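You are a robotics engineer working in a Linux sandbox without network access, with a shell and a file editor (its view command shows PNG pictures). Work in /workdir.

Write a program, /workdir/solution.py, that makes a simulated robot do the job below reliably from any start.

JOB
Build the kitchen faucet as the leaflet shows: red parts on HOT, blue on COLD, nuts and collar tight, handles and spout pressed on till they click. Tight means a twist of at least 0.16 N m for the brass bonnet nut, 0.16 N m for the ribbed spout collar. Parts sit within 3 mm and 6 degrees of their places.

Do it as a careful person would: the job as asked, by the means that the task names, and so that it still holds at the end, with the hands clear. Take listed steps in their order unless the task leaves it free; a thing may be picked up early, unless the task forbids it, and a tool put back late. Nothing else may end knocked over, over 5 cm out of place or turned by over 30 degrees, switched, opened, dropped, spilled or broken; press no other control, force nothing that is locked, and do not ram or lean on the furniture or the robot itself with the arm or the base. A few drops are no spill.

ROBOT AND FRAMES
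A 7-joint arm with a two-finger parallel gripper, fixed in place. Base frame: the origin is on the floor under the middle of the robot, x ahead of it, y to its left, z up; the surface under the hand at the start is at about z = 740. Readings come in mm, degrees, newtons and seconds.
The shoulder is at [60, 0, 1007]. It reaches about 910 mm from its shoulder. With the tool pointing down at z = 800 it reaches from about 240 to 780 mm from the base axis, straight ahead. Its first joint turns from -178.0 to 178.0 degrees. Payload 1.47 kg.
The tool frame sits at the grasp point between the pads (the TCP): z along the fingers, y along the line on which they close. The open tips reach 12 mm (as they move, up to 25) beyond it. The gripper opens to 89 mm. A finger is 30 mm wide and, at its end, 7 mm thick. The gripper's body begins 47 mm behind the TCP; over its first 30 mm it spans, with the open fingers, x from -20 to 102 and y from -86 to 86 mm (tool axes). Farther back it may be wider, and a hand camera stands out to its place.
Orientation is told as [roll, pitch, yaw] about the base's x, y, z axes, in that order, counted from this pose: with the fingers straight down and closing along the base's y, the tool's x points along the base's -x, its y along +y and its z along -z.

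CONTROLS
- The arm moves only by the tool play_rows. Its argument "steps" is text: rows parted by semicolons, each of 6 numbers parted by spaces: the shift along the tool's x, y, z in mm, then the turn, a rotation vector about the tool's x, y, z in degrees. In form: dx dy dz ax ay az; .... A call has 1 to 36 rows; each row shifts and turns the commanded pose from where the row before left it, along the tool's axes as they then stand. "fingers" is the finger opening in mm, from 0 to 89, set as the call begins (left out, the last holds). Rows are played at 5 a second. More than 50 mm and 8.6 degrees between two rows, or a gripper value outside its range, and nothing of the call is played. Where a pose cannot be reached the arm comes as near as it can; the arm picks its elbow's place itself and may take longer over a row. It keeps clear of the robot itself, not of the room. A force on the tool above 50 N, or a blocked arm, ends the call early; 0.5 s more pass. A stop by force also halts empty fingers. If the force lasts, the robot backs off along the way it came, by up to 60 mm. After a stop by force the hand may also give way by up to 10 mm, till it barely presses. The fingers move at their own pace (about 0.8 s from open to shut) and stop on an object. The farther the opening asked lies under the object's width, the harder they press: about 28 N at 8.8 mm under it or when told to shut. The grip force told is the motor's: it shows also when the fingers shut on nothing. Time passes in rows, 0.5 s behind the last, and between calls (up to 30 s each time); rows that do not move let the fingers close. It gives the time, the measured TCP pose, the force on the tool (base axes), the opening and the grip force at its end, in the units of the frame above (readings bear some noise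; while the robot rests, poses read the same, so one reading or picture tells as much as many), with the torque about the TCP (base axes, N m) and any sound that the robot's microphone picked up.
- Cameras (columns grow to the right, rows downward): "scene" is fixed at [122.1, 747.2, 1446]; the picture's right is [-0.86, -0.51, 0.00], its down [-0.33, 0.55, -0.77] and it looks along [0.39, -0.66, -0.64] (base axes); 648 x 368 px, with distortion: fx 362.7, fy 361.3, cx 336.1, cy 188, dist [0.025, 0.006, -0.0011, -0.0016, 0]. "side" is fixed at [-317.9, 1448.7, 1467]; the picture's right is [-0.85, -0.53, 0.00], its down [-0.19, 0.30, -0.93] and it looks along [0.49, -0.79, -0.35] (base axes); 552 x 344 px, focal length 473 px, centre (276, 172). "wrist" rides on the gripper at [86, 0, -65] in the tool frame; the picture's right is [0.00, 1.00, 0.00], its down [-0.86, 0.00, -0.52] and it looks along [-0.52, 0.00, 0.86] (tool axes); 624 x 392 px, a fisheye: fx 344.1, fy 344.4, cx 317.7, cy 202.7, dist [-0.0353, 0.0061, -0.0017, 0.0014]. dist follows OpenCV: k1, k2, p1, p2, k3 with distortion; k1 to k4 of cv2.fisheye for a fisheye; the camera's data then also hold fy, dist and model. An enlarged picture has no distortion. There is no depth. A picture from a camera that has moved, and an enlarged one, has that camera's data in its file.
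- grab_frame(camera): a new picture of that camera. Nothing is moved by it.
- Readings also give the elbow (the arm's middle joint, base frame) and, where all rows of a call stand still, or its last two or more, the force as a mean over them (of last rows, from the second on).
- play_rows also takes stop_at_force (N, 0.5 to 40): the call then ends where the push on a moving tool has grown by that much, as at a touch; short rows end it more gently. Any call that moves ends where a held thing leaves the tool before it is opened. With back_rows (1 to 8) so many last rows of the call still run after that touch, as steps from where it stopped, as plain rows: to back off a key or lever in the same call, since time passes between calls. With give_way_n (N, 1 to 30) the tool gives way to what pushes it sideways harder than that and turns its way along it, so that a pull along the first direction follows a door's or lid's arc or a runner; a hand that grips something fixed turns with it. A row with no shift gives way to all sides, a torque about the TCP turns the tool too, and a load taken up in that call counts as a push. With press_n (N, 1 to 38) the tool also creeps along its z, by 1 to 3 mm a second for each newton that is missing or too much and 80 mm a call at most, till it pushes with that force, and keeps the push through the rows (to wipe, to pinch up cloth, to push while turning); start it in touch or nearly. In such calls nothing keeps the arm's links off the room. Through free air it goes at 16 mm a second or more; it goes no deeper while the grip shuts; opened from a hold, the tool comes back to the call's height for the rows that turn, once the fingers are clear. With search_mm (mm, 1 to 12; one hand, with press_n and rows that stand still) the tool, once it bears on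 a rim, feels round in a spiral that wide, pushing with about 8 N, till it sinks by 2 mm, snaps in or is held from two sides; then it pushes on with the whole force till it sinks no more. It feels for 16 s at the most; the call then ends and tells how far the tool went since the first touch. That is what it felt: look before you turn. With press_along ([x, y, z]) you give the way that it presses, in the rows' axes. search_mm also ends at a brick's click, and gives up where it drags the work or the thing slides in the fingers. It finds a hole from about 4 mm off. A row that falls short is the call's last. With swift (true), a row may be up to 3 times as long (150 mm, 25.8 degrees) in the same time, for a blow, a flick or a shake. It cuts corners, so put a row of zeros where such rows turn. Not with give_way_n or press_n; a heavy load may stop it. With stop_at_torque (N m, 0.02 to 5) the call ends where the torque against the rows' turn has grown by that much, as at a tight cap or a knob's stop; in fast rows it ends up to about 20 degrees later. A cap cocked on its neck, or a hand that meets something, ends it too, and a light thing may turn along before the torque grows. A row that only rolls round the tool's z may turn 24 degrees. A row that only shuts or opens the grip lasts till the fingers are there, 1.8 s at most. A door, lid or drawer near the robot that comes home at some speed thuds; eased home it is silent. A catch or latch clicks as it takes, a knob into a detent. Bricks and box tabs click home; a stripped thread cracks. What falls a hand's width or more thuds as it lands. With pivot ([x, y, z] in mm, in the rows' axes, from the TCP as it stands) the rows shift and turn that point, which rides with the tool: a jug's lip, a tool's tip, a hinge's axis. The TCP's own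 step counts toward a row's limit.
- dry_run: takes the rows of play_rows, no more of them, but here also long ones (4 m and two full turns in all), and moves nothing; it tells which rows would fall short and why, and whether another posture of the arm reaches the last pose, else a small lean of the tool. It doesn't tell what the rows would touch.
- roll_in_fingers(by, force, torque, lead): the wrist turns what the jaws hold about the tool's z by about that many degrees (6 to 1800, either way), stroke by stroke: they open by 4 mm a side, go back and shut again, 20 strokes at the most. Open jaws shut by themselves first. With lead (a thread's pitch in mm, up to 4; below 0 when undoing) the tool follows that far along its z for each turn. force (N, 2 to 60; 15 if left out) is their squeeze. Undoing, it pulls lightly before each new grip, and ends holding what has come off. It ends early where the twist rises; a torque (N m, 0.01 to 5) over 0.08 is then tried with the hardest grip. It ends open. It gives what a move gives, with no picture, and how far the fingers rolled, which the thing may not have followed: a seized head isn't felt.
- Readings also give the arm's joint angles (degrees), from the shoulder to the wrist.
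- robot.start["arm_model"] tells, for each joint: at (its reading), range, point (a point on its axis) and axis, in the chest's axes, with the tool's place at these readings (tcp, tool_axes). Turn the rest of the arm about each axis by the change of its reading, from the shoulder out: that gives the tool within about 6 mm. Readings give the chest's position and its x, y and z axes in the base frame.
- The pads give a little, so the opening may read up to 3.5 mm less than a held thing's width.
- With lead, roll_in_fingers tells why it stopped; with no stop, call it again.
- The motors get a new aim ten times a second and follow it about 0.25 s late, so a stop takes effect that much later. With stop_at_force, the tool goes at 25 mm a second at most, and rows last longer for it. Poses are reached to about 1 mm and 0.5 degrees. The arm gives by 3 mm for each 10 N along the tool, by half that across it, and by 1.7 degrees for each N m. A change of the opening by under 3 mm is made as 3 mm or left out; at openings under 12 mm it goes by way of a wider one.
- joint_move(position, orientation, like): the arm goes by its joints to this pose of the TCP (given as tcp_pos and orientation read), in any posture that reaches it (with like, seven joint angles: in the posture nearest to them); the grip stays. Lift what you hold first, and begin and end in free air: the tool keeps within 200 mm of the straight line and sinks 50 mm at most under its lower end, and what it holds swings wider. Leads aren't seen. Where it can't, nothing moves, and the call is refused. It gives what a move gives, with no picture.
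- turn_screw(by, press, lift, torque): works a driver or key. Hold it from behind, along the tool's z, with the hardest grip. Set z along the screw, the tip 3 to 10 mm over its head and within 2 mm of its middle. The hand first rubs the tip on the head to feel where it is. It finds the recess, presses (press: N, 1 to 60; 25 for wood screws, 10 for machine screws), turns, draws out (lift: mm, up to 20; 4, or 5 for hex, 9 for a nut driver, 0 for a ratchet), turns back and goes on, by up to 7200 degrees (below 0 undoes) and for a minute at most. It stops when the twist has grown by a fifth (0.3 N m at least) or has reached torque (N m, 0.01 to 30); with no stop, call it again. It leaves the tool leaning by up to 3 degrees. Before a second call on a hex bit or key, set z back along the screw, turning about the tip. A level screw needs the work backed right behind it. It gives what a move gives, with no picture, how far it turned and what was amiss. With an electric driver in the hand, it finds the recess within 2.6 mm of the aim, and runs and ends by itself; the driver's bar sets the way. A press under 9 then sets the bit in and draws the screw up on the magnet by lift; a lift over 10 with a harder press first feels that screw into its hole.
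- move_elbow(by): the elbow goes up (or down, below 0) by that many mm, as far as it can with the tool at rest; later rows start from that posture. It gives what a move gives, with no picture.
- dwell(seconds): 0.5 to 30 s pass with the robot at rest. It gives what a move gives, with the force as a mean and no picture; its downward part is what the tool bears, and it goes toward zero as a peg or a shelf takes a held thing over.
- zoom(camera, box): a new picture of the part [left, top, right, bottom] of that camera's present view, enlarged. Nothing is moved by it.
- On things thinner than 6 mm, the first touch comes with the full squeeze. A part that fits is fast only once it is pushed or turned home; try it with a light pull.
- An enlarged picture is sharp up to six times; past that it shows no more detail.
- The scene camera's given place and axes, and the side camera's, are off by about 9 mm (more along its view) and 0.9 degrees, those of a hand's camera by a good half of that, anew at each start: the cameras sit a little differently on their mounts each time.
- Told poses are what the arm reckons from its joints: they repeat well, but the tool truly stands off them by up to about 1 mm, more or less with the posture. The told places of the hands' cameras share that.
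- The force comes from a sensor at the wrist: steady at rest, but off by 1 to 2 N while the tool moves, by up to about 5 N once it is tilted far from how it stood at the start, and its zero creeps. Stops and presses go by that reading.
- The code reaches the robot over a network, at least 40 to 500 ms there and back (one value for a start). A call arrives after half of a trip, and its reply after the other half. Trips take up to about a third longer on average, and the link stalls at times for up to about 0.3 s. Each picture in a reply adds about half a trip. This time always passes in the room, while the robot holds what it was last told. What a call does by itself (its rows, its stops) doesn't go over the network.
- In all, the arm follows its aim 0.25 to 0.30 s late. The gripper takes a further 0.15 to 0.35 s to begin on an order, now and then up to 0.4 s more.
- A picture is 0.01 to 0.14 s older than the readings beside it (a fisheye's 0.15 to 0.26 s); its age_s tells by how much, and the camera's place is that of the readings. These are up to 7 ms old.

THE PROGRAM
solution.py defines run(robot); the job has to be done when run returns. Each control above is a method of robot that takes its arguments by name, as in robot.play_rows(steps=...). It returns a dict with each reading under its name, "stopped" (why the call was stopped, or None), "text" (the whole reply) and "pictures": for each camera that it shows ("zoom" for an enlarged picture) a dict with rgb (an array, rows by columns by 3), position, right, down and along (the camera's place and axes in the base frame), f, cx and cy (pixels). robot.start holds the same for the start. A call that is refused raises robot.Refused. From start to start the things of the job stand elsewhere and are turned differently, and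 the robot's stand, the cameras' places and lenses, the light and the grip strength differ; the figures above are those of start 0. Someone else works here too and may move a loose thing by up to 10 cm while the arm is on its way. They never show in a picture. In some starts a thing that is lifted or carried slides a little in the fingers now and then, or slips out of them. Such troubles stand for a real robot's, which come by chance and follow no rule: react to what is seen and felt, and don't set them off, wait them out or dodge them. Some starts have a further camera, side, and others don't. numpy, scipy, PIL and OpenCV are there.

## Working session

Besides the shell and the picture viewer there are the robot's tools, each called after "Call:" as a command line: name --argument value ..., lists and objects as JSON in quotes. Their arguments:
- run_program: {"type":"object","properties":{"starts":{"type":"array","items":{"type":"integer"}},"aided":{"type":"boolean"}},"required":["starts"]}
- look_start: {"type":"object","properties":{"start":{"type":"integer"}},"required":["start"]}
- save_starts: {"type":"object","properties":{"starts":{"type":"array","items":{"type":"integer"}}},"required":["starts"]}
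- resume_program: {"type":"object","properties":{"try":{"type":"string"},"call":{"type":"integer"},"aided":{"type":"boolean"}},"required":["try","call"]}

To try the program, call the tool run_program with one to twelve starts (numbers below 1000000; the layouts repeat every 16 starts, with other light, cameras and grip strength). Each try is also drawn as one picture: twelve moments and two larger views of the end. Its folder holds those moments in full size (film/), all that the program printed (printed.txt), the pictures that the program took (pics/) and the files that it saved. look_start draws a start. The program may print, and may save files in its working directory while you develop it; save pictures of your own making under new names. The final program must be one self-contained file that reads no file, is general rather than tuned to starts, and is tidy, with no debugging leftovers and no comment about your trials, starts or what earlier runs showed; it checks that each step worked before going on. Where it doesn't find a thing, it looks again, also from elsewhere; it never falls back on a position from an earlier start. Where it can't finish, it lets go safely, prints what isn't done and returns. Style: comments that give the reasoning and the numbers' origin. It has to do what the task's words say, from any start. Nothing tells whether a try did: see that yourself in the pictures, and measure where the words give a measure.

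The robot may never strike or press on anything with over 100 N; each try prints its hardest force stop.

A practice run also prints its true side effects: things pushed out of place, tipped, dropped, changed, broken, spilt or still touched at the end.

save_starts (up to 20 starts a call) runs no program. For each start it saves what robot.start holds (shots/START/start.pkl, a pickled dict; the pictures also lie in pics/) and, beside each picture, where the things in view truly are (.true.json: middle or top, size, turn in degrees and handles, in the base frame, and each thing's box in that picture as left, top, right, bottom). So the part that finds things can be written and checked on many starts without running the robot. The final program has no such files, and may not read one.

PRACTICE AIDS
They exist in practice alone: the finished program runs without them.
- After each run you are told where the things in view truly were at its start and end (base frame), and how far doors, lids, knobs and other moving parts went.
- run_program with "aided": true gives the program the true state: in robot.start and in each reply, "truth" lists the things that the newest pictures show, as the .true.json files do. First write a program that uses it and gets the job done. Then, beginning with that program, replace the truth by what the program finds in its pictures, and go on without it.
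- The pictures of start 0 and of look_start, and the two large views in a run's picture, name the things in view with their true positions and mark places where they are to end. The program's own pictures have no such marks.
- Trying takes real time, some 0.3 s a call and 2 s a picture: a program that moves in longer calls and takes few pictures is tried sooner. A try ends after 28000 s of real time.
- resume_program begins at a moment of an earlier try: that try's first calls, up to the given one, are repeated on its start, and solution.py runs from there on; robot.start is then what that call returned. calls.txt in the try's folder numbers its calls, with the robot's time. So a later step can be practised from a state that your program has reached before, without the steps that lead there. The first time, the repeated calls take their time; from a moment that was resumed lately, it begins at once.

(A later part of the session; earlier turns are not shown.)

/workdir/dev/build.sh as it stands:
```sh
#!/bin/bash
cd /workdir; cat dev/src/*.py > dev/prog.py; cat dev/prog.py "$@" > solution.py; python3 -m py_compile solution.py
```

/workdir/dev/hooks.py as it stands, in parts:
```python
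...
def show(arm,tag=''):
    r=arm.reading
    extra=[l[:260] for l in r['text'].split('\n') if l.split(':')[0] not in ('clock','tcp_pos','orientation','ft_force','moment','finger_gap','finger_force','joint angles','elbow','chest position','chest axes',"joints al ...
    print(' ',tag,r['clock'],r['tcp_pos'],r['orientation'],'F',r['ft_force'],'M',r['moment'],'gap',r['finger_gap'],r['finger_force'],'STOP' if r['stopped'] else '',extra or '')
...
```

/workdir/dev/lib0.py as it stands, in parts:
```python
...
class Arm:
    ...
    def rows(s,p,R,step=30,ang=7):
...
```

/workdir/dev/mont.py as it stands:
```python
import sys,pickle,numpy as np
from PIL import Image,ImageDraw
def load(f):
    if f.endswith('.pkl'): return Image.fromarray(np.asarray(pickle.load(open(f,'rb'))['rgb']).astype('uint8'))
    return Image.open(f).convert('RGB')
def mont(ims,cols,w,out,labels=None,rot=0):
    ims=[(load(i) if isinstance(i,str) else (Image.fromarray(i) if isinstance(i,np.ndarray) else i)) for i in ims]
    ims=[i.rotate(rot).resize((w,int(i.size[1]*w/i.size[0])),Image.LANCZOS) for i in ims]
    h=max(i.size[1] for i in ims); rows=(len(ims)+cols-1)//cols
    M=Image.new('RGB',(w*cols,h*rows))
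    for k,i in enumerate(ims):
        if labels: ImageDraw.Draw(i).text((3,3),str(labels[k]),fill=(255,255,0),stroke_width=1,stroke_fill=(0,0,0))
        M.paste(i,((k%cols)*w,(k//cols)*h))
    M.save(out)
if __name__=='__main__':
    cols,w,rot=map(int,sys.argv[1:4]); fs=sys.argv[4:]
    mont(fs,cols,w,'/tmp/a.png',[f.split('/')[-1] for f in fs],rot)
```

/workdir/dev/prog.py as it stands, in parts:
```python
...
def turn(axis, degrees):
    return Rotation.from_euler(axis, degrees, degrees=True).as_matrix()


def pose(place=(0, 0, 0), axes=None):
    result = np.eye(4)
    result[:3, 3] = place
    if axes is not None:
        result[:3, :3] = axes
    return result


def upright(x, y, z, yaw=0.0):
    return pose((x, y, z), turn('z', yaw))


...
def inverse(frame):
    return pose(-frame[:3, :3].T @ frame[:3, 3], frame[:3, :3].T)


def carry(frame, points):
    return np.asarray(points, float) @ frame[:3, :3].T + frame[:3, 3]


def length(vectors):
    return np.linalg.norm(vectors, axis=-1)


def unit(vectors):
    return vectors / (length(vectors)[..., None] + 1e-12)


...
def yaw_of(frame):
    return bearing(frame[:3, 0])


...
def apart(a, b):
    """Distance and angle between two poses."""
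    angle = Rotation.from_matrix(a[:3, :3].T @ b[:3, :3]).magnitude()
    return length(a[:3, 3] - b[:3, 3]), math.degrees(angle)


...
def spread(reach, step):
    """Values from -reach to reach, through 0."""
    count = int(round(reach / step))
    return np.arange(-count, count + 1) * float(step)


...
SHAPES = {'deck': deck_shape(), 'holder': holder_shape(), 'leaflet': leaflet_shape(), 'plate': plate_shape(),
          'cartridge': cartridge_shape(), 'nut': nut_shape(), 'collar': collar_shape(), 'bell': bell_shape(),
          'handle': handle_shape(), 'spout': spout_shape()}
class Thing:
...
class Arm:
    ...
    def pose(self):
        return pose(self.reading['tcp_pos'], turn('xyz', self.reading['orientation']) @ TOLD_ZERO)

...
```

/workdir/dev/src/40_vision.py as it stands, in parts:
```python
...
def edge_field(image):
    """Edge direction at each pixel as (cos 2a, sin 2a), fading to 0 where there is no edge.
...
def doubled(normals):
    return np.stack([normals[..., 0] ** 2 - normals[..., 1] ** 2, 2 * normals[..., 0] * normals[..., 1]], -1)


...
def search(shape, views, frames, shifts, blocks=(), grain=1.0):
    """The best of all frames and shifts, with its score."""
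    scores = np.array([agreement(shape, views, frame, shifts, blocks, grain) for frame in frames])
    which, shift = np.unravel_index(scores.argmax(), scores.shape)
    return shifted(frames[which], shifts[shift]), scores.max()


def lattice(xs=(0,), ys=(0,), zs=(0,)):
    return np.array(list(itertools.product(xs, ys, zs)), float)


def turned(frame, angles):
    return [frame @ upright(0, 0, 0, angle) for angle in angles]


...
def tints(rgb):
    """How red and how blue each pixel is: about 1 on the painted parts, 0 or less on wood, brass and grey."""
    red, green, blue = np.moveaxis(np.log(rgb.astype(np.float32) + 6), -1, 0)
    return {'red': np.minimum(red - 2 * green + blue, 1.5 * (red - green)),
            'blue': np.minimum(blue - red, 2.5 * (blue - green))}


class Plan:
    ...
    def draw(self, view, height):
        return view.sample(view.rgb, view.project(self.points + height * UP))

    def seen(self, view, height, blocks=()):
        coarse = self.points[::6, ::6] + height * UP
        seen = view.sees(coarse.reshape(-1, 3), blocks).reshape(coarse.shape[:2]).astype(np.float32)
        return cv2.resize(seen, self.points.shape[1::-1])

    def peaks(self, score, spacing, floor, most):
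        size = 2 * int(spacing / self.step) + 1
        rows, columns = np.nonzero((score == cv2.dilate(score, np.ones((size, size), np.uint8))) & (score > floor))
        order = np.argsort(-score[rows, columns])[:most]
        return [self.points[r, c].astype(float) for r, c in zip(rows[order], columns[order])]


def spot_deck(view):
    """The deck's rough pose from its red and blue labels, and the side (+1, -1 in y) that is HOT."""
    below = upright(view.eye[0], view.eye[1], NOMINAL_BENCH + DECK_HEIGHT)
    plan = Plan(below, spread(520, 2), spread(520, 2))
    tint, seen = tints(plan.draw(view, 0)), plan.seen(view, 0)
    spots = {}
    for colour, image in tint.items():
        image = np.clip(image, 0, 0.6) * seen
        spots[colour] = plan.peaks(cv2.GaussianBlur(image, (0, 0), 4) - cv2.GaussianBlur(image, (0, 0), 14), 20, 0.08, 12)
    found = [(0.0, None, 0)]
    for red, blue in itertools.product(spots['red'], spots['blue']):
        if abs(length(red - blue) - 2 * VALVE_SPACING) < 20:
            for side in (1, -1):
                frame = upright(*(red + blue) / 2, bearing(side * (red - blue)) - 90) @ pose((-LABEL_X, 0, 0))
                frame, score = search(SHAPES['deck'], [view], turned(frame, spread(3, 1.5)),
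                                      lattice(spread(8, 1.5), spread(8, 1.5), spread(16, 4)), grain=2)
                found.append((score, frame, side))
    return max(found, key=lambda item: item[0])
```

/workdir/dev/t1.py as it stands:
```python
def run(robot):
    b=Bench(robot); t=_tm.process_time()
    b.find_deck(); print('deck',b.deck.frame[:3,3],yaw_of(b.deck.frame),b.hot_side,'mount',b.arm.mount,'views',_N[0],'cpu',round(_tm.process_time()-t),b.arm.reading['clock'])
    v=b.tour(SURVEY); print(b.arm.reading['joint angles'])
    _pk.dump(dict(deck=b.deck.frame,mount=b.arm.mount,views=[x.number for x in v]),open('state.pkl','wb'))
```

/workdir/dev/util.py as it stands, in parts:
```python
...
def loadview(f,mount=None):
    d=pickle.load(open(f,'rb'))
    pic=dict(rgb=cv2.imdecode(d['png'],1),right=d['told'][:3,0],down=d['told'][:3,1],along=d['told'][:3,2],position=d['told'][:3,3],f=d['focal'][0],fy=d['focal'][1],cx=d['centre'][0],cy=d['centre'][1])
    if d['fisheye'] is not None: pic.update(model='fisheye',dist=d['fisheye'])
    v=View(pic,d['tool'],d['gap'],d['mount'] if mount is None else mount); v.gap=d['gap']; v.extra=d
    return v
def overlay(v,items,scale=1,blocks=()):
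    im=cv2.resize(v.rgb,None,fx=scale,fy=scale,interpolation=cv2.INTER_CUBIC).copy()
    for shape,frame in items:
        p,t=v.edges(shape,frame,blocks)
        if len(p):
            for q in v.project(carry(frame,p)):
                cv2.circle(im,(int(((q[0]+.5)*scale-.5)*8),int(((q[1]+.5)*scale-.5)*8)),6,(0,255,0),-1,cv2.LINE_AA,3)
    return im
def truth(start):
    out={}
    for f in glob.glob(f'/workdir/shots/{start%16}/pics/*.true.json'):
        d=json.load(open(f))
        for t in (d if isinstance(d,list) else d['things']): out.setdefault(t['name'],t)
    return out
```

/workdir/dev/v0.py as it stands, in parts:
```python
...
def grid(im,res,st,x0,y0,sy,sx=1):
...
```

Call:
run_program --starts '[8,9,10,11,12,13,14,15]' --aided true

```text
start 8: the program ran to its end; ended at 77 s after 44 calls; force stops 0; side effects: none; picture: runs/011_start8/film.png
truly, at the start (base frame, mm): chrome deck plate middle [277.0, 360.0, 746.0], turned -46.0 degrees; red valve cartridge middle [521.0, 227.0, 771.0], turned -147.0 degrees; chrome bell cover middle [246.0, 505.0, 758.0], turned 150.0 degrees; blue valve cartridge middle [472.0, 240.0, 771.0], turned -60.0 degrees; chrome bell cover middle [228.0, 641.0, 758.0], turned -149.0 degrees; brass bonnet nut middle [128.0, 466.0, 747.0], turned 119.0 degrees; brass bonnet nut middle [419.0, 664.0, 747.0], turned -32.0 degrees; red cross handle middle [520.0, 29.0, 756.0], turned -147.0 degrees; blue cross handle middle [608.0, 155.0, 756.0], turned 99.0 degrees; ribbed spout collar middle [357.0, 610.0, 755.0], turned 24.0 degrees; gooseneck spout middle [659.0, 204.0, 847.0], turned 45.0 degrees
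truly, at the end (base frame, mm): chrome deck plate middle [277.0, 360.0, 746.0], turned -46.0 degrees; red valve cartridge middle [521.0, 227.0, 771.0], turned -147.0 degrees; chrome bell cover middle [246.0, 505.0, 758.0], turned 150.0 degrees; blue valve cartridge middle [472.0, 240.0, 771.0], turned -60.0 degrees; chrome bell cover middle [228.0, 641.0, 758.0], turned -149.0 degrees; brass bonnet nut middle [128.0, 466.0, 747.0], turned 119.0 degrees; brass bonnet nut middle [419.0, 664.0, 747.0], turned -32.0 degrees; red cross handle middle [520.0, 29.0, 756.0], turned -147.0 degrees; blue cross handle middle [608.0, 155.0, 756.0], turned 99.0 degrees; ribbed spout collar middle [357.0, 610.0, 755.0], turned 24.0 degrees; gooseneck spout middle [659.0, 204.0, 847.0], turned 45.0 degrees; green ground bar middle [127.0, 750.0, 755.0], turned -45.0 degrees; cable grommet middle [134.0, 813.0, 754.0], turned -45.0 degrees; steel panel cover middle [13.0, 673.0, 764.0], turned -45.0 degrees; white neutral bar middle [53.0, 824.0, 755.0], turned -45.0 degrees; cable grommet middle [81.0, 866.0, 754.0], turned -45.0 degrees
deck [438.28 382.59 823.38] 44.98223325038982 1 mount [ 3.72 -3.32  0.24 -0.33 -0.26 -0.02] views 8 cpu 11 46.5
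[43.1, 33.9, 40.6, 68.9, -24.4, 69.6, 11.9]

start 9: the program ran to its end; ended at 73 s after 44 calls; force stops 0; side effects: none; picture: runs/011_start9/film.png
truly, at the start (base frame, mm): chrome deck plate middle [283.0, 378.0, 746.0], turned -35.0 degrees; red valve cartridge middle [331.0, 217.0, 771.0], turned -160.0 degrees; chrome bell cover middle [200.0, 617.0, 758.0], turned 135.0 degrees; blue valve cartridge middle [452.0, 107.0, 771.0], turned -156.0 degrees; chrome bell cover middle [151.0, 691.0, 758.0], turned -1.0 degrees; brass bonnet nut middle [143.0, 582.0, 747.0], turned -38.0 degrees; brass bonnet nut middle [484.0, 477.0, 747.0], turned -169.0 degrees; red cross handle middle [497.0, 160.0, 756.0], turned -81.0 degrees; blue cross handle middle [644.0, 330.0, 756.0], turned 6.0 degrees; ribbed spout collar middle [315.0, 632.0, 755.0], turned -108.0 degrees; gooseneck spout middle [588.0, 275.0, 847.0], turned 45.0 degrees
truly, at the end (base frame, mm): chrome deck plate middle [283.0, 378.0, 746.0], turned -35.0 degrees; red valve cartridge middle [331.0, 217.0, 771.0], turned -160.0 degrees; chrome bell cover middle [200.0, 617.0, 758.0], turned 135.0 degrees; blue valve cartridge middle [452.0, 107.0, 771.0], turned -156.0 degrees; chrome bell cover middle [151.0, 691.0, 758.0], turned -1.0 degrees; brass bonnet nut middle [143.0, 582.0, 747.0], turned -38.0 degrees; brass bonnet nut middle [484.0, 477.0, 747.0], turned -169.0 degrees; red cross handle middle [497.0, 160.0, 756.0], turned -81.0 degrees; blue cross handle middle [644.0, 330.0, 756.0], turned 6.0 degrees; ribbed spout collar middle [315.0, 632.0, 755.0], turned -108.0 degrees; gooseneck spout middle [588.0, 275.0, 847.0], turned 45.0 degrees; faucet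 leaflet middle [502.0, 685.0, 873.0], turned -47.0 degrees; green ground bar middle [56.0, 820.0, 755.0], turned -45.0 degrees; cable grommet middle [63.0, 884.0, 754.0], turned -45.0 degrees; steel panel cover middle [-58.0, 744.0, 764.0], turned -45.0 degrees; white neutral bar middle [-18.0, 894.0, 755.0], turned -45.0 degrees
deck [366.58 454.52 821.41] 45.11638057188435 1 mount [  0.5    4.73 -15.58   0.45  -0.25  -0.47] views 8 cpu 9 44.9
[55.4, 57.9, 68.1, 38.7, -57.8, 88.2, 15.1]

start 10: the program ran to its end; ended at 67 s after 44 calls; force stops 0; side effects: none; picture: runs/011_start10/film.png
truly, at the start (base frame, mm): chrome deck plate middle [455.0, 124.0, 746.0], turned -24.0 degrees; red valve cartridge middle [755.0, 114.0, 771.0], turned -104.0 degrees; chrome bell cover middle [449.0, 421.0, 758.0], turned -166.0 degrees; blue valve cartridge middle [750.0, -68.0, 771.0], turned 166.0 degrees; chrome bell cover middle [256.0, 308.0, 758.0], turned 93.0 degrees; brass bonnet nut middle [308.0, 243.0, 747.0], turned 175.0 degrees; brass bonnet nut middle [562.0, 327.0, 747.0], turned 101.0 degrees; red cross handle middle [691.0, -123.0, 756.0], turned 19.0 degrees; blue cross handle middle [605.0, 12.0, 756.0], turned -12.0 degrees; ribbed spout collar middle [398.0, 366.0, 755.0], turned 52.0 degrees; gooseneck spout middle [800.0, -8.0, 847.0], turned 45.0 degrees
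truly, at the end (base frame, mm): chrome deck plate middle [455.0, 124.0, 746.0], turned -24.0 degrees; red valve cartridge middle [755.0, 114.0, 771.0], turned -104.0 degrees; chrome bell cover middle [449.0, 421.0, 758.0], turned -166.0 degrees; blue valve cartridge middle [750.0, -68.0, 771.0], turned 166.0 degrees; chrome bell cover middle [256.0, 308.0, 758.0], turned 93.0 degrees; brass bonnet nut middle [308.0, 243.0, 747.0], turned 175.0 degrees; brass bonnet nut middle [562.0, 327.0, 747.0], turned 101.0 degrees; red cross handle middle [691.0, -123.0, 756.0], turned 19.0 degrees; blue cross handle middle [605.0, 12.0, 756.0], turned -12.0 degrees; ribbed spout collar middle [398.0, 366.0, 755.0], turned 52.0 degrees; gooseneck spout middle [800.0, -8.0, 847.0], turned 45.0 degrees; green ground bar middle [269.0, 537.0, 755.0], turned -45.0 degrees; faucet leaflet middle [714.0, 418.0, 873.0], turned -55.0 degrees; cable grommet middle [276.0, 601.0, 754.0], turned -45.0 degrees; steel panel cover middle [154.0, 461.0, 764.0], turned -45.0 degrees; white neutral bar middle [194.0, 612.0, 755.0], turned -45.0 degrees
deck [580.98 170.99 821.84] 44.974447250098144 1 mount [-1.02  1.26 -0.88  0.31 -0.4   0.07] views 8 cpu 9 40.7
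[13.9, 6.2, 38.0, 102.7, -5.5, 57.6, 4.1]

start 11: the program ran to its end; ended at 70 s after 44 calls; force stops 0; side effects: none; picture: runs/011_start11/film.png
truly, at the start (base frame, mm): chrome deck plate middle [415.0, 186.0, 746.0], turned -91.0 degrees; red valve cartridge middle [515.0, -146.0, 771.0], turned -110.0 degrees; chrome bell cover middle [363.0, 388.0, 758.0], turned 148.0 degrees; blue valve cartridge middle [694.0, -133.0, 771.0], turned -164.0 degrees; chrome bell cover middle [603.0, 523.0, 758.0], turned 9.0 degrees; brass bonnet nut middle [635.0, 443.0, 747.0], turned -43.0 degrees; brass bonnet nut middle [391.0, 462.0, 747.0], turned -104.0 degrees; red cross handle middle [347.0, -141.0, 756.0], turned -161.0 degrees; blue cross handle middle [357.0, -10.0, 756.0], turned -125.0 degrees; ribbed spout collar middle [566.0, 395.0, 755.0], turned 140.0 degrees; gooseneck spout middle [560.0, -122.0, 847.0], turned 0.0 degrees; steel panel cover middle [435.0, 667.0, 764.0], turned -90.0 degrees
truly, at the end (base frame, mm): chrome deck plate middle [415.0, 186.0, 746.0], turned -91.0 degrees; red valve cartridge middle [515.0, -146.0, 771.0], turned -110.0 degrees; chrome bell cover middle [363.0, 388.0, 758.0], turned 148.0 degrees; blue valve cartridge middle [694.0, -133.0, 771.0], turned -164.0 degrees; chrome bell cover middle [603.0, 523.0, 758.0], turned 9.0 degrees; brass bonnet nut middle [635.0, 443.0, 747.0], turned -43.0 degrees; brass bonnet nut middle [391.0, 462.0, 747.0], turned -104.0 degrees; red cross handle middle [347.0, -141.0, 756.0], turned -161.0 degrees; blue cross handle middle [357.0, -10.0, 756.0], turned -125.0 degrees; ribbed spout collar middle [566.0, 395.0, 755.0], turned 140.0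 degrees; gooseneck spout middle [560.0, -122.0, 847.0], turned 0.0 degrees; green ground bar middle [570.0, 640.0, 755.0], turned -90.0 degrees; cable grommet middle [620.0, 680.0, 754.0], turned -90.0 degrees; faucet leaflet middle [791.0, 146.0, 873.0], turned -110.0 degrees; steel panel cover middle [435.0, 667.0, 764.0], turned -90.0 degrees; white neutral bar middle [570.0, 745.0, 755.0], turned -90.0 degrees
deck [529.1  158.58 821.27] -0.09890921870928995 1 mount [ 3.33  2.96 -8.94 -0.21 -0.02  0.29] views 8 cpu 9 42.0
[25.3, 36.5, 20.7, 59.7, -13.8, 70.8, 6.0]

start 12: the program ran to its end; ended at 78 s after 44 calls; force stops 0; side effects: none; picture: runs/011_start12/film.png
truly, at the start (base frame, mm): chrome deck plate middle [315.0, 346.0, 746.0], turned 139.0 degrees; red valve cartridge middle [657.0, 455.0, 771.0], turned -115.0 degrees; chrome bell cover middle [111.0, 565.0, 758.0], turned -169.0 degrees; blue valve cartridge middle [385.0, 191.0, 771.0], turned -179.0 degrees; chrome bell cover middle [216.0, 742.0, 758.0], turned 107.0 degrees; brass bonnet nut middle [163.0, 472.0, 747.0], turned 127.0 degrees; brass bonnet nut middle [174.0, 632.0, 747.0], turned -139.0 degrees; red cross handle middle [449.0, 162.0, 756.0], turned -60.0 degrees; blue cross handle middle [542.0, 228.0, 756.0], turned -52.0 degrees; ribbed spout collar middle [54.0, 617.0, 755.0], turned -81.0 degrees; gooseneck spout middle [588.0, 274.0, 847.0], turned 45.0 degrees; faucet leaflet middle [494.0, 695.0, 873.0], turned -46.0 degrees
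truly, at the end (base frame, mm): chrome deck plate middle [315.0, 346.0, 746.0], turned 139.0 degrees; red valve cartridge middle [657.0, 455.0, 771.0], turned -115.0 degrees; chrome bell cover middle [111.0, 565.0, 758.0], turned -169.0 degrees; blue valve cartridge middle [385.0, 191.0, 771.0], turned -179.0 degrees; chrome bell cover middle [216.0, 742.0, 758.0], turned 107.0 degrees; brass bonnet nut middle [163.0, 472.0, 747.0], turned 127.0 degrees; brass bonnet nut middle [174.0, 632.0, 747.0], turned -139.0 degrees; red cross handle middle [449.0, 162.0, 756.0], turned -60.0 degrees; blue cross handle middle [542.0, 228.0, 756.0], turned -52.0 degrees; ribbed spout collar middle [54.0, 617.0, 755.0], turned -81.0 degrees; gooseneck spout middle [588.0, 274.0, 847.0], turned 45.0 degrees; faucet leaflet middle [494.0, 695.0, 873.0], turned -46.0 degrees; green ground bar middle [57.0, 820.0, 755.0], turned -45.0 degrees; cable grommet middle [64.0, 884.0, 754.0], turned -45.0 degrees; steel panel cover middle [-58.0, 744.0, 764.0], turned -45.0 degrees; white neutral bar middle [-18.0, 894.0, 755.0], turned -45.0 degrees
deck [368.54 451.25 821.75] 44.80954038103425 1 mount [-3.08  0.54 -4.38 -0.13  0.35 -0.07] views 8 cpu 9 47.2
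[60.8, 48.1, 36.8, 43.5, -28.7, 79.2, 9.4]

start 13: the program ran to its end; ended at 68 s after 44 calls; force stops 0; side effects: none; picture: runs/011_start13/film.png
truly, at the start (base frame, mm): chrome deck plate middle [509.0, 40.0, 746.0], turned -117.0 degrees; red valve cartridge middle [426.0, -117.0, 771.0], turned 117.0 degrees; chrome bell cover middle [702.0, 442.0, 758.0], turned 143.0 degrees; blue valve cartridge middle [722.0, -166.0, 771.0], turned 69.0 degrees; chrome bell cover middle [470.0, 265.0, 758.0], turned -42.0 degrees; brass bonnet nut middle [554.0, 388.0, 747.0], turned -31.0 degrees; brass bonnet nut middle [544.0, 212.0, 747.0], turned 85.0 degrees; red cross handle middle [486.0, -235.0, 756.0], turned -90.0 degrees; blue cross handle middle [591.0, -227.0, 756.0], turned 28.0 degrees; ribbed spout collar middle [620.0, 306.0, 755.0], turned 57.0 degrees; gooseneck spout middle [660.0, -222.0, 847.0], turned 0.0 degrees
truly, at the end (base frame, mm): chrome deck plate middle [509.0, 40.0, 746.0], turned -117.0 degrees; red valve cartridge middle [426.0, -117.0, 771.0], turned 117.0 degrees; chrome bell cover middle [702.0, 442.0, 758.0], turned 143.0 degrees; blue valve cartridge middle [722.0, -166.0, 771.0], turned 69.0 degrees; chrome bell cover middle [470.0, 265.0, 758.0], turned -42.0 degrees; brass bonnet nut middle [554.0, 388.0, 747.0], turned -31.0 degrees; brass bonnet nut middle [544.0, 212.0, 747.0], turned 85.0 degrees; red cross handle middle [486.0, -235.0, 756.0], turned -90.0 degrees; blue cross handle middle [591.0, -227.0, 756.0], turned 28.0 degrees; ribbed spout collar middle [620.0, 306.0, 755.0], turned 57.0 degrees; gooseneck spout middle [660.0, -222.0, 847.0], turned 0.0 degrees; green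 ground bar middle [670.0, 540.0, 755.0], turned -90.0 degrees; cable grommet middle [720.0, 580.0, 754.0], turned -90.0 degrees; steel panel cover middle [535.0, 567.0, 764.0], turned -90.0 degrees; faucet leaflet middle [877.0, 17.0, 873.0], turned -90.0 degrees; white neutral bar middle [670.0, 645.0, 755.0], turned -90.0 degrees
deck [630.26  58.51 822.15] 0.058515862263533926 1 mount [-3.24  5.58  6.57 -0.28  0.04 -0.08] views 8 cpu 7 40.6
[17.4, 52.4, 30.7, 33.5, -25.8, 82.8, 6.8]

start 14: the program ran to its end; ended at 77 s after 44 calls; force stops 0; side effects: none; picture: runs/011_start14/film.png
truly, at the start (base frame, mm): chrome deck plate middle [448.0, 312.0, 746.0], turned 133.0 degrees; red valve cartridge middle [687.0, 141.0, 771.0], turned -4.0 degrees; chrome bell cover middle [233.0, 471.0, 758.0], turned 168.0 degrees; blue valve cartridge middle [449.0, 216.0, 771.0], turned 174.0 degrees; chrome bell cover middle [163.0, 539.0, 758.0], turned 119.0 degrees; brass bonnet nut middle [298.0, 339.0, 747.0], turned 167.0 degrees; brass bonnet nut middle [276.0, 641.0, 747.0], turned 132.0 degrees; red cross handle middle [565.0, 121.0, 756.0], turned -78.0 degrees; blue cross handle middle [786.0, 347.0, 756.0], turned 21.0 degrees; ribbed spout collar middle [309.0, 501.0, 755.0], turned -68.0 degrees; gooseneck spout middle [694.0, 239.0, 847.0], turned 45.0 degrees
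truly, at the end (base frame, mm): chrome deck plate middle [448.0, 312.0, 746.0], turned 133.0 degrees; red valve cartridge middle [687.0, 141.0, 771.0], turned -4.0 degrees; chrome bell cover middle [233.0, 471.0, 758.0], turned 168.0 degrees; blue valve cartridge middle [449.0, 216.0, 771.0], turned 174.0 degrees; chrome bell cover middle [163.0, 539.0, 758.0], turned 119.0 degrees; brass bonnet nut middle [298.0, 339.0, 747.0], turned 167.0 degrees; brass bonnet nut middle [276.0, 641.0, 747.0], turned 132.0 degrees; red cross handle middle [565.0, 121.0, 756.0], turned -78.0 degrees; blue cross handle middle [786.0, 347.0, 756.0], turned 21.0 degrees; ribbed spout collar middle [309.0, 501.0, 755.0], turned -68.0 degrees; gooseneck spout middle [694.0, 239.0, 847.0], turned 45.0 degrees; faucet leaflet middle [552.0, 620.0, 873.0], turned -40.0 degrees; green ground bar middle [162.0, 785.0, 755.0], turned -45.0 degrees; cable grommet middle [170.0, 849.0, 754.0], turned -45.0 degrees; steel panel cover middle [48.0, 709.0, 764.0], turned -45.0 degrees; white neutral bar middle [88.0, 859.0, 755.0], turned -45.0 degrees
deck [472.09 418.2  821.76] 45.10630877867188 1 mount [ 0.18 -0.08  0.44 -0.19  0.69 -0.29] views 8 cpu 10 47.6
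[56.2, 46.7, 28.0, 43.9, -22.2, 77.9, 7.6]

start 15: the program ran to its end; ended at 67 s after 44 calls; force stops 0; side effects: none; picture: runs/011_start15/film.png
truly, at the start (base frame, mm): chrome deck plate middle [487.0, -44.0, 746.0], turned -85.0 degrees; red valve cartridge middle [496.0, -212.0, 771.0], turned 99.0 degrees; chrome bell cover middle [454.0, 301.0, 758.0], turned -70.0 degrees; blue valve cartridge middle [417.0, -131.0, 771.0], turned 46.0 degrees; chrome bell cover middle [446.0, 207.0, 758.0], turned 128.0 degrees; brass bonnet nut middle [589.0, 215.0, 747.0], turned 67.0 degrees; brass bonnet nut middle [538.0, 280.0, 747.0], turned -1.0 degrees; red cross handle middle [676.0, -326.0, 756.0], turned 165.0 degrees; blue cross handle middle [536.0, -388.0, 756.0], turned 49.0 degrees; ribbed spout collar middle [671.0, 88.0, 755.0], turned -71.0 degrees; gooseneck spout middle [610.0, -322.0, 847.0], turned 0.0 degrees
truly, at the end (base frame, mm): chrome deck plate middle [487.0, -44.0, 746.0], turned -85.0 degrees; red valve cartridge middle [496.0, -212.0, 771.0], turned 99.0 degrees; chrome bell cover middle [454.0, 301.0, 758.0], turned -70.0 degrees; blue valve cartridge middle [417.0, -131.0, 771.0], turned 46.0 degrees; chrome bell cover middle [446.0, 207.0, 758.0], turned 128.0 degrees; brass bonnet nut middle [589.0, 215.0, 747.0], turned 67.0 degrees; brass bonnet nut middle [538.0, 280.0, 747.0], turned -1.0 degrees; red cross handle middle [676.0, -326.0, 756.0], turned 165.0 degrees; blue cross handle middle [536.0, -388.0, 756.0], turned 49.0 degrees; ribbed spout collar middle [671.0, 88.0, 755.0], turned -71.0 degrees; gooseneck spout middle [610.0, -322.0, 847.0], turned 0.0 degrees; green ground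 bar middle [620.0, 440.0, 755.0], turned -90.0 degrees; cable grommet middle [670.0, 480.0, 754.0], turned -90.0 degrees; steel panel cover middle [485.0, 467.0, 764.0], turned -90.0 degrees; white neutral bar middle [620.0, 545.0, 755.0], turned -90.0 degrees; cable grommet middle [670.0, 555.0, 754.0], turned -90.0 degrees
deck [579.48 -41.11 821.19] -0.018374986403033963 1 mount [-2.67  0.16 -9.76 -0.16 -0.62  0.38] views 8 cpu 9 39.9
[3.1, 22.2, 23.9, 81.2, -10.4, 63.6, 6.0]
```

```bash
cd /workdir
python3 - <<'EOF'
import sys; sys.path.insert(0,'/workdir/dev')
from util import *
extra={0:[('blue valve cartridge',613,-22,2)],6:[('blue valve cartridge',536,472,70)],7:[('ribbed spout collar',620,35,-47)]}
leaf={0:(767,203,-93),1:(737,53,-83),2:(473,661,-50),3:(732,-511,-131),4:(500,640,-42),5:(558,559,-34),6:(551,716,-49),7:(800,30,-90),9:(502,685,-47),10:(714,418,-55),11:(791,146,-110),12:(494,695,-46),13:(877,17,-90),14:(552,620,-40)}
out={}
for s in range(16):
    L=[]
    for f in glob.glob(f'/workdir/shots/{s}/pics/*.true.json'):
        for t in json.load(open(f))['things']:
            if not any(u[0]==t['name'] and abs(u[1]-t['centre'][0])+abs(u[2]-t['centre'][1])<5 for u in L): L.append((t['name'],t['centre'][0],t['centre'][1],t['yaw']))
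    for e in extra.get(s,[])+([('faucet leaflet',)+leaf[s]] if s in leaf else []):
        if not any(u[0]==e[0] for u in L): L.append(e)
    out[s]=L
    keys=['plate','cartridge','bell','nut','handle','collar','spout','faucet leaflet']
    print(s,[sum(k in u[0] and not (k=='spout' and 'collar' in u[0]) for u in L) for k in keys])
json.dump(out,open('/workdir/dev/truth.json','w'))
st=pickle.load(open('/workdir/runs/010_start7/state.pkl','rb'))
vs=[loadview(f'/workdir/runs/010_start7/view{n:03d}.pkl') for n in st['views']]
mont([v.rgb for v in vs],2,780,'/tmp/a.png',st['views'])
EOF
```

```text
0 [1, 2, 2, 2, 2, 1, 1, 1]
1 [1, 2, 2, 2, 2, 1, 1, 1]
2 [1, 2, 2, 2, 2, 1, 1, 1]
3 [1, 2, 2, 2, 2, 1, 1, 1]
4 [1, 2, 2, 2, 2, 1, 1, 1]
5 [1, 2, 2, 2, 2, 1, 1, 1]
6 [1, 2, 2, 2, 2, 1, 1, 1]
7 [1, 2, 2, 2, 2, 1, 1, 1]
8 [1, 2, 2, 2, 2, 1, 1, 0]
9 [1, 2, 2, 2, 2, 1, 1, 1]
10 [1, 2, 2, 2, 2, 1, 1, 1]
11 [1, 2, 2, 2, 2, 1, 1, 1]
12 [1, 2, 2, 2, 2, 1, 1, 1]
13 [1, 2, 2, 2, 2, 1, 1, 1]
14 [1, 2, 2, 2, 2, 1, 1, 1]
15 [1, 2, 2, 2, 2, 1, 1, 0]
```

View /tmp/a.png

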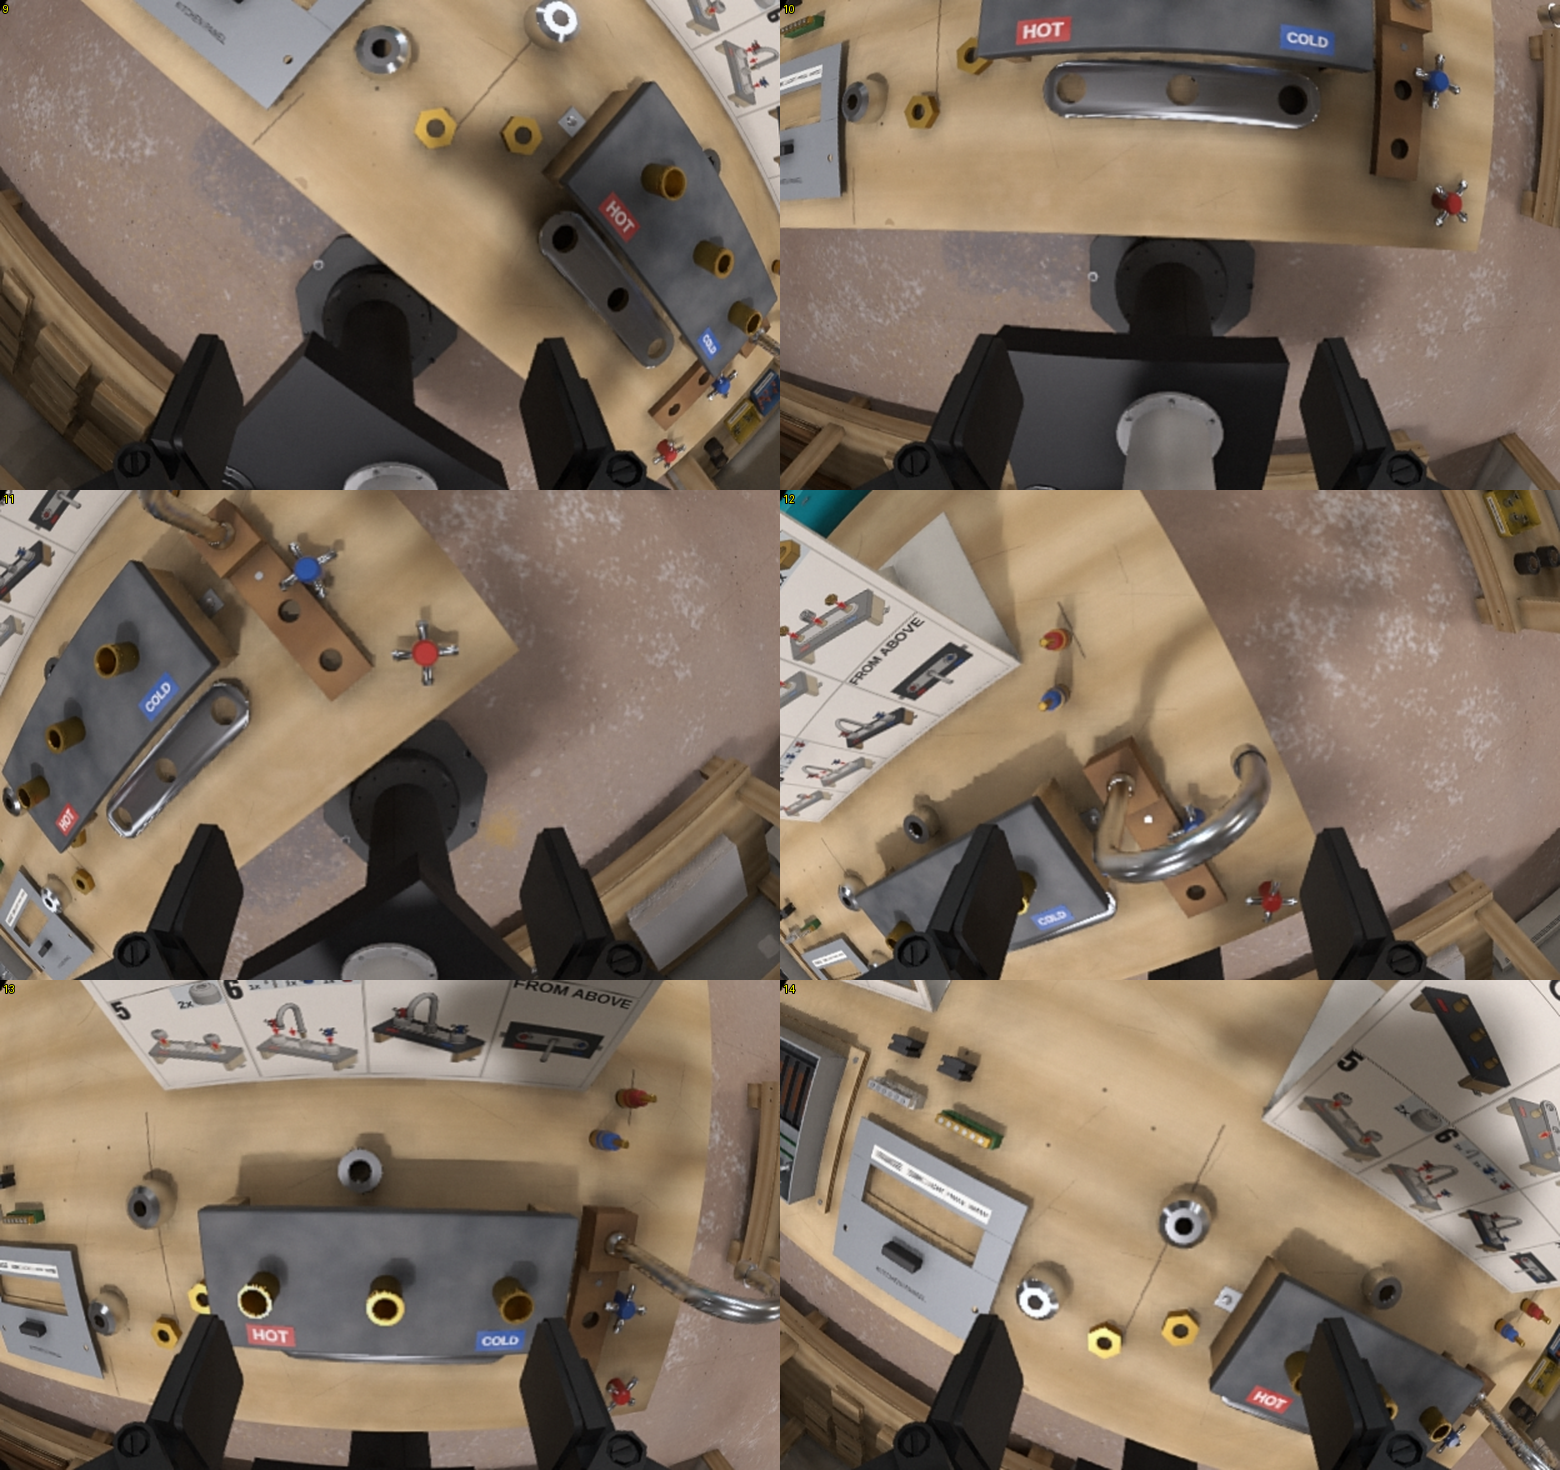

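```bash
cd /workdir && cat > dev/src/45_finding.py <<'EOF'


class Chart(Plan):
    """Several pictures laid over each other on one level grid.

    Redrawn for the height of an edge, all pictures show that edge at the same place,
    while things of other heights blur out. So matching there tells the kinds apart.
    """

    def __init__(self, frame, half_x, half_y, views, blocks):
        super().__init__(frame, spread(half_x, 1.5), spread(half_y, 1.5))
        self.views, self.blocks, self.layers = views, blocks, {}

    def layer(self, height):
        """The mean edge field, redness and blueness at that height."""
        if height not in self.layers:
            total, weights = 0.0, 0.15
            for view in self.views:
                steep = unit(view.eye - self.points[::6, ::6])[..., 2] ** 3
                weight = (self.seen(view, height, self.blocks) * cv2.resize(steep, self.points.shape[1::-1]))[..., None]
                image = self.draw(view, height)
                colours = [np.clip(tint, 0, 0.6) for tint in tints(image).values()]
                total, weights = total + weight * np.dstack([edge_field(image)] + colours), weights + weight
            self.layers[height] = (total / weights).astype(np.float32)
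        return self.layers[height]

    def by_edges(self, shape, most):
        """Rough frames where the shape's sharp, level edges show."""
        level = (shape.radii == 0) & (np.abs(shape.tangents[:, 2]) < 0.01) & (shape.points[:, 2] < 100)
        reach = length(shape.points[level, :2]).max()
        yaws = np.arange(0, shape.period or 1, min(20, math.degrees(3 / reach)))
        half = int(reach / self.step) + 2
        best, best_yaw = np.full(self.points.shape[:2], -1.0, np.float32), np.zeros(self.points.shape[:2])
        for yaw in yaws:
            score = 0.0
            for height in np.unique(shape.points[level, 2]):
                chosen = level & (shape.points[:, 2] == height)
                column, row = np.round((shape.points[chosen] @ turn('z', yaw).T)[:, :2] / self.step + half).astype(int).T
                wanted = doubled(shape.tangents[chosen] @ turn('z', yaw + 90).T) / level.sum()
                for channel in (0, 1):
                    kernel = np.zeros((2 * half + 1,) * 2, np.float32)
                    np.add.at(kernel, (row, column), wanted[:, channel])
                    score = score + cv2.filter2D(self.layer(height)[..., channel], -1, kernel, borderType=cv2.BORDER_CONSTANT)
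            best_yaw[score > best] = yaw
            best = np.maximum(best, score)
        return [pose(self.points[spot], self.frame[:3, :3] @ turn('z', best_yaw[spot])) for spot in self.peaks(best, 20, 0.08, most)]

    def by_colour(self, colour, height, most):
        """Rough frames under patches of that colour, about 20 mm wide."""
        tint = self.layer(height)[..., 2 if colour == 'red' else 3]
        patch = cv2.GaussianBlur(tint, (0, 0), 3.5) - cv2.GaussianBlur(tint, (0, 0), 10)
        return [pose(self.points[spot], self.frame[:3, :3]) for spot in self.peaks(patch, 15, 0.03, most)]
EOF
python3 - <<'EOF'
p='/workdir/dev/src/40_vision.py'; s=open(p).read()
s=s.replace("        return [self.points[r, c].astype(float) for r, c in zip(rows[order], columns[order])]","        return list(zip(rows[order], columns[order]))")
s=s.replace("""        spots[colour] = plan.peaks(cv2.GaussianBlur(image, (0, 0), 4) - cv2.GaussianBlur(image, (0, 0), 14), 20, 0.08, 12)""",
"""        patch = cv2.GaussianBlur(image, (0, 0), 4) - cv2.GaussianBlur(image, (0, 0), 14)
        spots[colour] = [plan.points[spot].astype(float) for spot in plan.peaks(patch, 20, 0.08, 12)]""")
open(p,'w').write(s)
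EOF
dev/build.sh dev/hooks.py dev/t1.py
cat >> dev/util.py <<'EOF'
TRUTH={int(k):v for k,v in json.load(open('/workdir/dev/truth.json')).items()}
def survey(s):
    d=f'/workdir/runs/0{10+s//8}_start{s}'
    st=pickle.load(open(d+'/state.pkl','rb'))
    return Thing('deck',st['deck']),[loadview(d+f'/view{n:03d}.pkl') for n in st['views']],[loadview(d+f'/view{n:03d}.pkl',st['mount']) for n in range(st['views'][0]-8,st['views'][0])]
def true_of(s,kind,colour=None):
    return [t for t in TRUTH[s%16] if kind in t[0] and not (kind=='spout' and 'collar' in t[0]) and (colour is None or colour in t[0])]
def miss(s,kind,frame,colour=None):
    c=carry(frame,SHAPES[kind].middle)
    return min([np.hypot(c[0]-t[1],c[1]-t[2]) for t in true_of(s,kind,colour)] or [999])
EOF
cat > /tmp/d1.py <<'EOF'
import sys; sys.path.insert(0,'/workdir/dev')
from util import *
for s in map(int,sys.argv[1:]):
    deck,vs,cal=survey(s); t0=time.time()
    ch=Chart(deck.frame@pose((0,0,-80)),330,520,vs,deck.blocks)
    line_=f'{s}: '
    for kind,colour in [('plate',None),('nut',None),('collar',None),('bell',None),('handle','red'),('handle','blue'),('cartridge','red'),('cartridge','blue')]:
        sh=SHAPES[kind]
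        c=ch.by_colour(colour,33.0 if kind=='handle' else 23.0,5) if colour else ch.by_edges(sh,6)
        res=[]
        for f in c:
            yaws=[0] if not sh.period else spread(2,1) if kind=='plate' else np.arange(0,sh.period,7.5)
            f,sc=search(sh,vs,turned(f,yaws),lattice(spread(4,1),spread(4,1)),deck.blocks)
            res.append((sc,miss(s,kind,f,colour)))
        line_+=f"{(colour or '')[:1]}{kind[:4]} "+' '.join(f"{sc:.2f}{'*' if m<5 else ''}" for sc,m in res)+' | '
    print(line_,round(time.time()-t0),flush=True)
EOF
(python3 /tmp/d1.py 0 1 2 3 & python3 /tmp/d1.py 4 5 6 7; wait)
```

```text
4: plat 0.53* 0.34 0.28 0.17 0.21 0.17 | nut 0.78* 0.61* 0.29 0.25 0.31 0.29 | coll 0.74* 0.39 0.30 0.36 0.22 0.17 | bell 0.68* 0.56* 0.39 0.25 0.26 0.13 | rhand 0.33* 0.11 0.05 0.05 0.06 | bhand 0.28* 0.14 0.07 0.06 | rcart 0.09 0.46* 0.10 0.04 0.06 | bcart 0.12 0.29* 0.02 0.12 |  27
0: plat 0.61* 0.42 0.22 0.57 0.24 0.17 | nut 0.72* 0.62* 0.25 0.22 0.28 0.31 | coll 0.75* 0.35 0.35 0.32 0.26 0.16 | bell 0.63* 0.55* 0.31 0.23 0.26 0.12 | rhand 0.29* 0.13 0.10 0.12 0.06 | bhand 0.40* 0.11 0.16 0.06 0.10 | rcart 0.05 0.46* 0.05 0.06 0.12 | bcart 0.23 0.48* 0.13 0.01 0.08 |  27
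1: plat 0.67* 0.37 0.31 0.33 0.30 0.20 | nut 0.80* 0.67* 0.34 0.29 0.32 0.32 | coll 0.79* 0.44 0.34 0.35 0.13 0.19 | bell 0.62* 0.73* 0.37 0.10 0.29 0.12 | rhand 0.43* 0.15 0.11 0.07 0.07 | bhand 0.38* 0.14 0.07 0.09 0.04 | rcart 0.20 0.52* 0.05 0.09 0.09 | bcart 0.16 0.52* 0.06 0.09 0.12 |  26
5: plat 0.55* 0.30 0.28 0.22 0.26 0.24 | nut 0.68* 0.65* 0.21 0.28 0.25 0.29 | coll 0.69* 0.36 0.34 0.16 0.22 0.19 | bell 0.58* 0.56* 0.33 0.17 0.10 0.15 | rhand 0.36* 0.09 0.15 0.20 0.05 | bhand 0.35* 0.09 0.13 0.07 | rcart 0.11 0.38* 0.15 0.10 0.05 | bcart 0.15 0.29* 0.11 0.03 |  31
2: plat 0.59* 0.32 0.35 0.27 0.22 0.25 | nut 0.79* 0.66* 0.33 0.22 0.30 0.34 | coll 0.68* 0.45 0.34 0.26 0.24 0.32 | bell 0.64* 0.74* 0.26 0.21 0.16 0.26 | rhand 0.40* 0.16 0.11 0.03 0.14 | bhand 0.41* 0.15 0.08 0.05 | rcart 0.15 0.41* 0.09 0.15 0.15 | bcart 0.27 0.47* 0.08 0.02 |  30
6: plat 0.63* 0.37 0.51 0.31 0.30 0.20 | nut 0.75* 0.79* 0.23 0.28 0.20 0.28 | coll 0.64* 0.34 0.35 0.27 0.35 0.26 | bell 0.66* 0.59* 0.23 0.27 0.28 0.12 | rhand 0.31* 0.10 0.09 0.07 0.05 | bhand 0.43* 0.14 0.07 0.11 0.05 | rcart 0.45* 0.08 0.16 0.13 0.05 | bcart 0.24 0.46* 0.09 0.02 0.06 |  33
3: plat 0.67* 0.38 0.37 0.30 0.32 0.25 | nut 0.75* 0.73* 0.33 0.31 0.29 0.35 | coll 0.73* 0.35 0.28 0.19 0.30 0.30 | bell 0.57* 0.54* 0.29 0.28 0.18 0.25 | rhand 0.40* 0.13 0.24 0.08 0.05 | bhand 0.36* 0.12 0.11 0.06 | rcart 0.13 0.52* 0.19 0.10 0.10 | bcart 0.14 0.28* 0.09 0.05 |  30
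7: plat 0.69* 0.35 0.33 0.20 0.59 0.31 | nut 0.78* 0.76* 0.32 0.27 0.27 0.30 | coll 0.66* 0.30 0.30 0.09 0.18 0.16 | bell 0.66* 0.54* 0.24 0.11 0.08 0.12 | rhand 0.41* 0.15 0.08 0.04 0.09 | bhand 0.35* 0.15 0.09 0.05 0.10 | rcart 0.18 0.54* 0.06 0.05 0.07 | bcart 0.10 0.50* 0.09 0.11 0.08 |  33
```

```bash
cd /workdir && cat > /tmp/d2.py <<'EOF'
import sys; sys.path.insert(0,'/workdir/dev')
from util import *
ims=[]
for s in (1,13):
    deck,vs,cal=survey(s)
    ch=Chart(deck.frame@pose((0,0,-80)),330,520,vs,deck.blocks)
    sh=SHAPES['holder']; t0=time.time()
    res=[search(sh,vs,turned(f,spread(1.5,.75)),lattice(spread(4,1),spread(4,1)),deck.blocks) for f in ch.by_edges(sh,4)]
    print([ (round(sc,2),(inverse(deck.frame)@f)[:3,3],round(yaw_of(inverse(deck.frame)@f),1)) for f,sc in res],time.time()-t0)
    h=max(res,key=lambda r:r[1])[0]
    sp=h@upright(0,0,0,-90)
    t=true_of(s,'faucet leaflet')[0]
    lf=upright(t[1],t[2],deck.frame[2,3]-80,t[3]+90)@pose((-67,0,0))
    for k in (2,3,4): ims.append(overlay(vs[k],[(sh,h),(SHAPES['spout'],sp),(SHAPES['leaflet'],lf)],2,deck.blocks))
mont(ims,2,940,'/tmp/a.png')
EOF
python3 /tmp/d2.py
```

```text
[(np.float64(0.29), array([-12. , 353.5, -80. ]), -90.7), (np.float64(0.17), array([  27., -228.,  -80.]), -0.7), (np.float64(0.24), array([-159.  ,   98.01,  -80.  ]), 84.6), (np.float64(0.25), array([-178.5 ,  -12.99,  -80.  ]), -94.9)] 56.17256736755371
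[(np.float64(0.24), array([ 125., -191.,  -80.]), -90.5), (np.float64(0.18), array([  26.5, -228. ,  -80. ]), -0.7), (np.float64(0.24), array([124. ,  -4.5, -80. ]), 90.8), (np.float64(0.24), array([ 125. , -155.5,  -80. ]), -90.5)] 51.158040046691895
```

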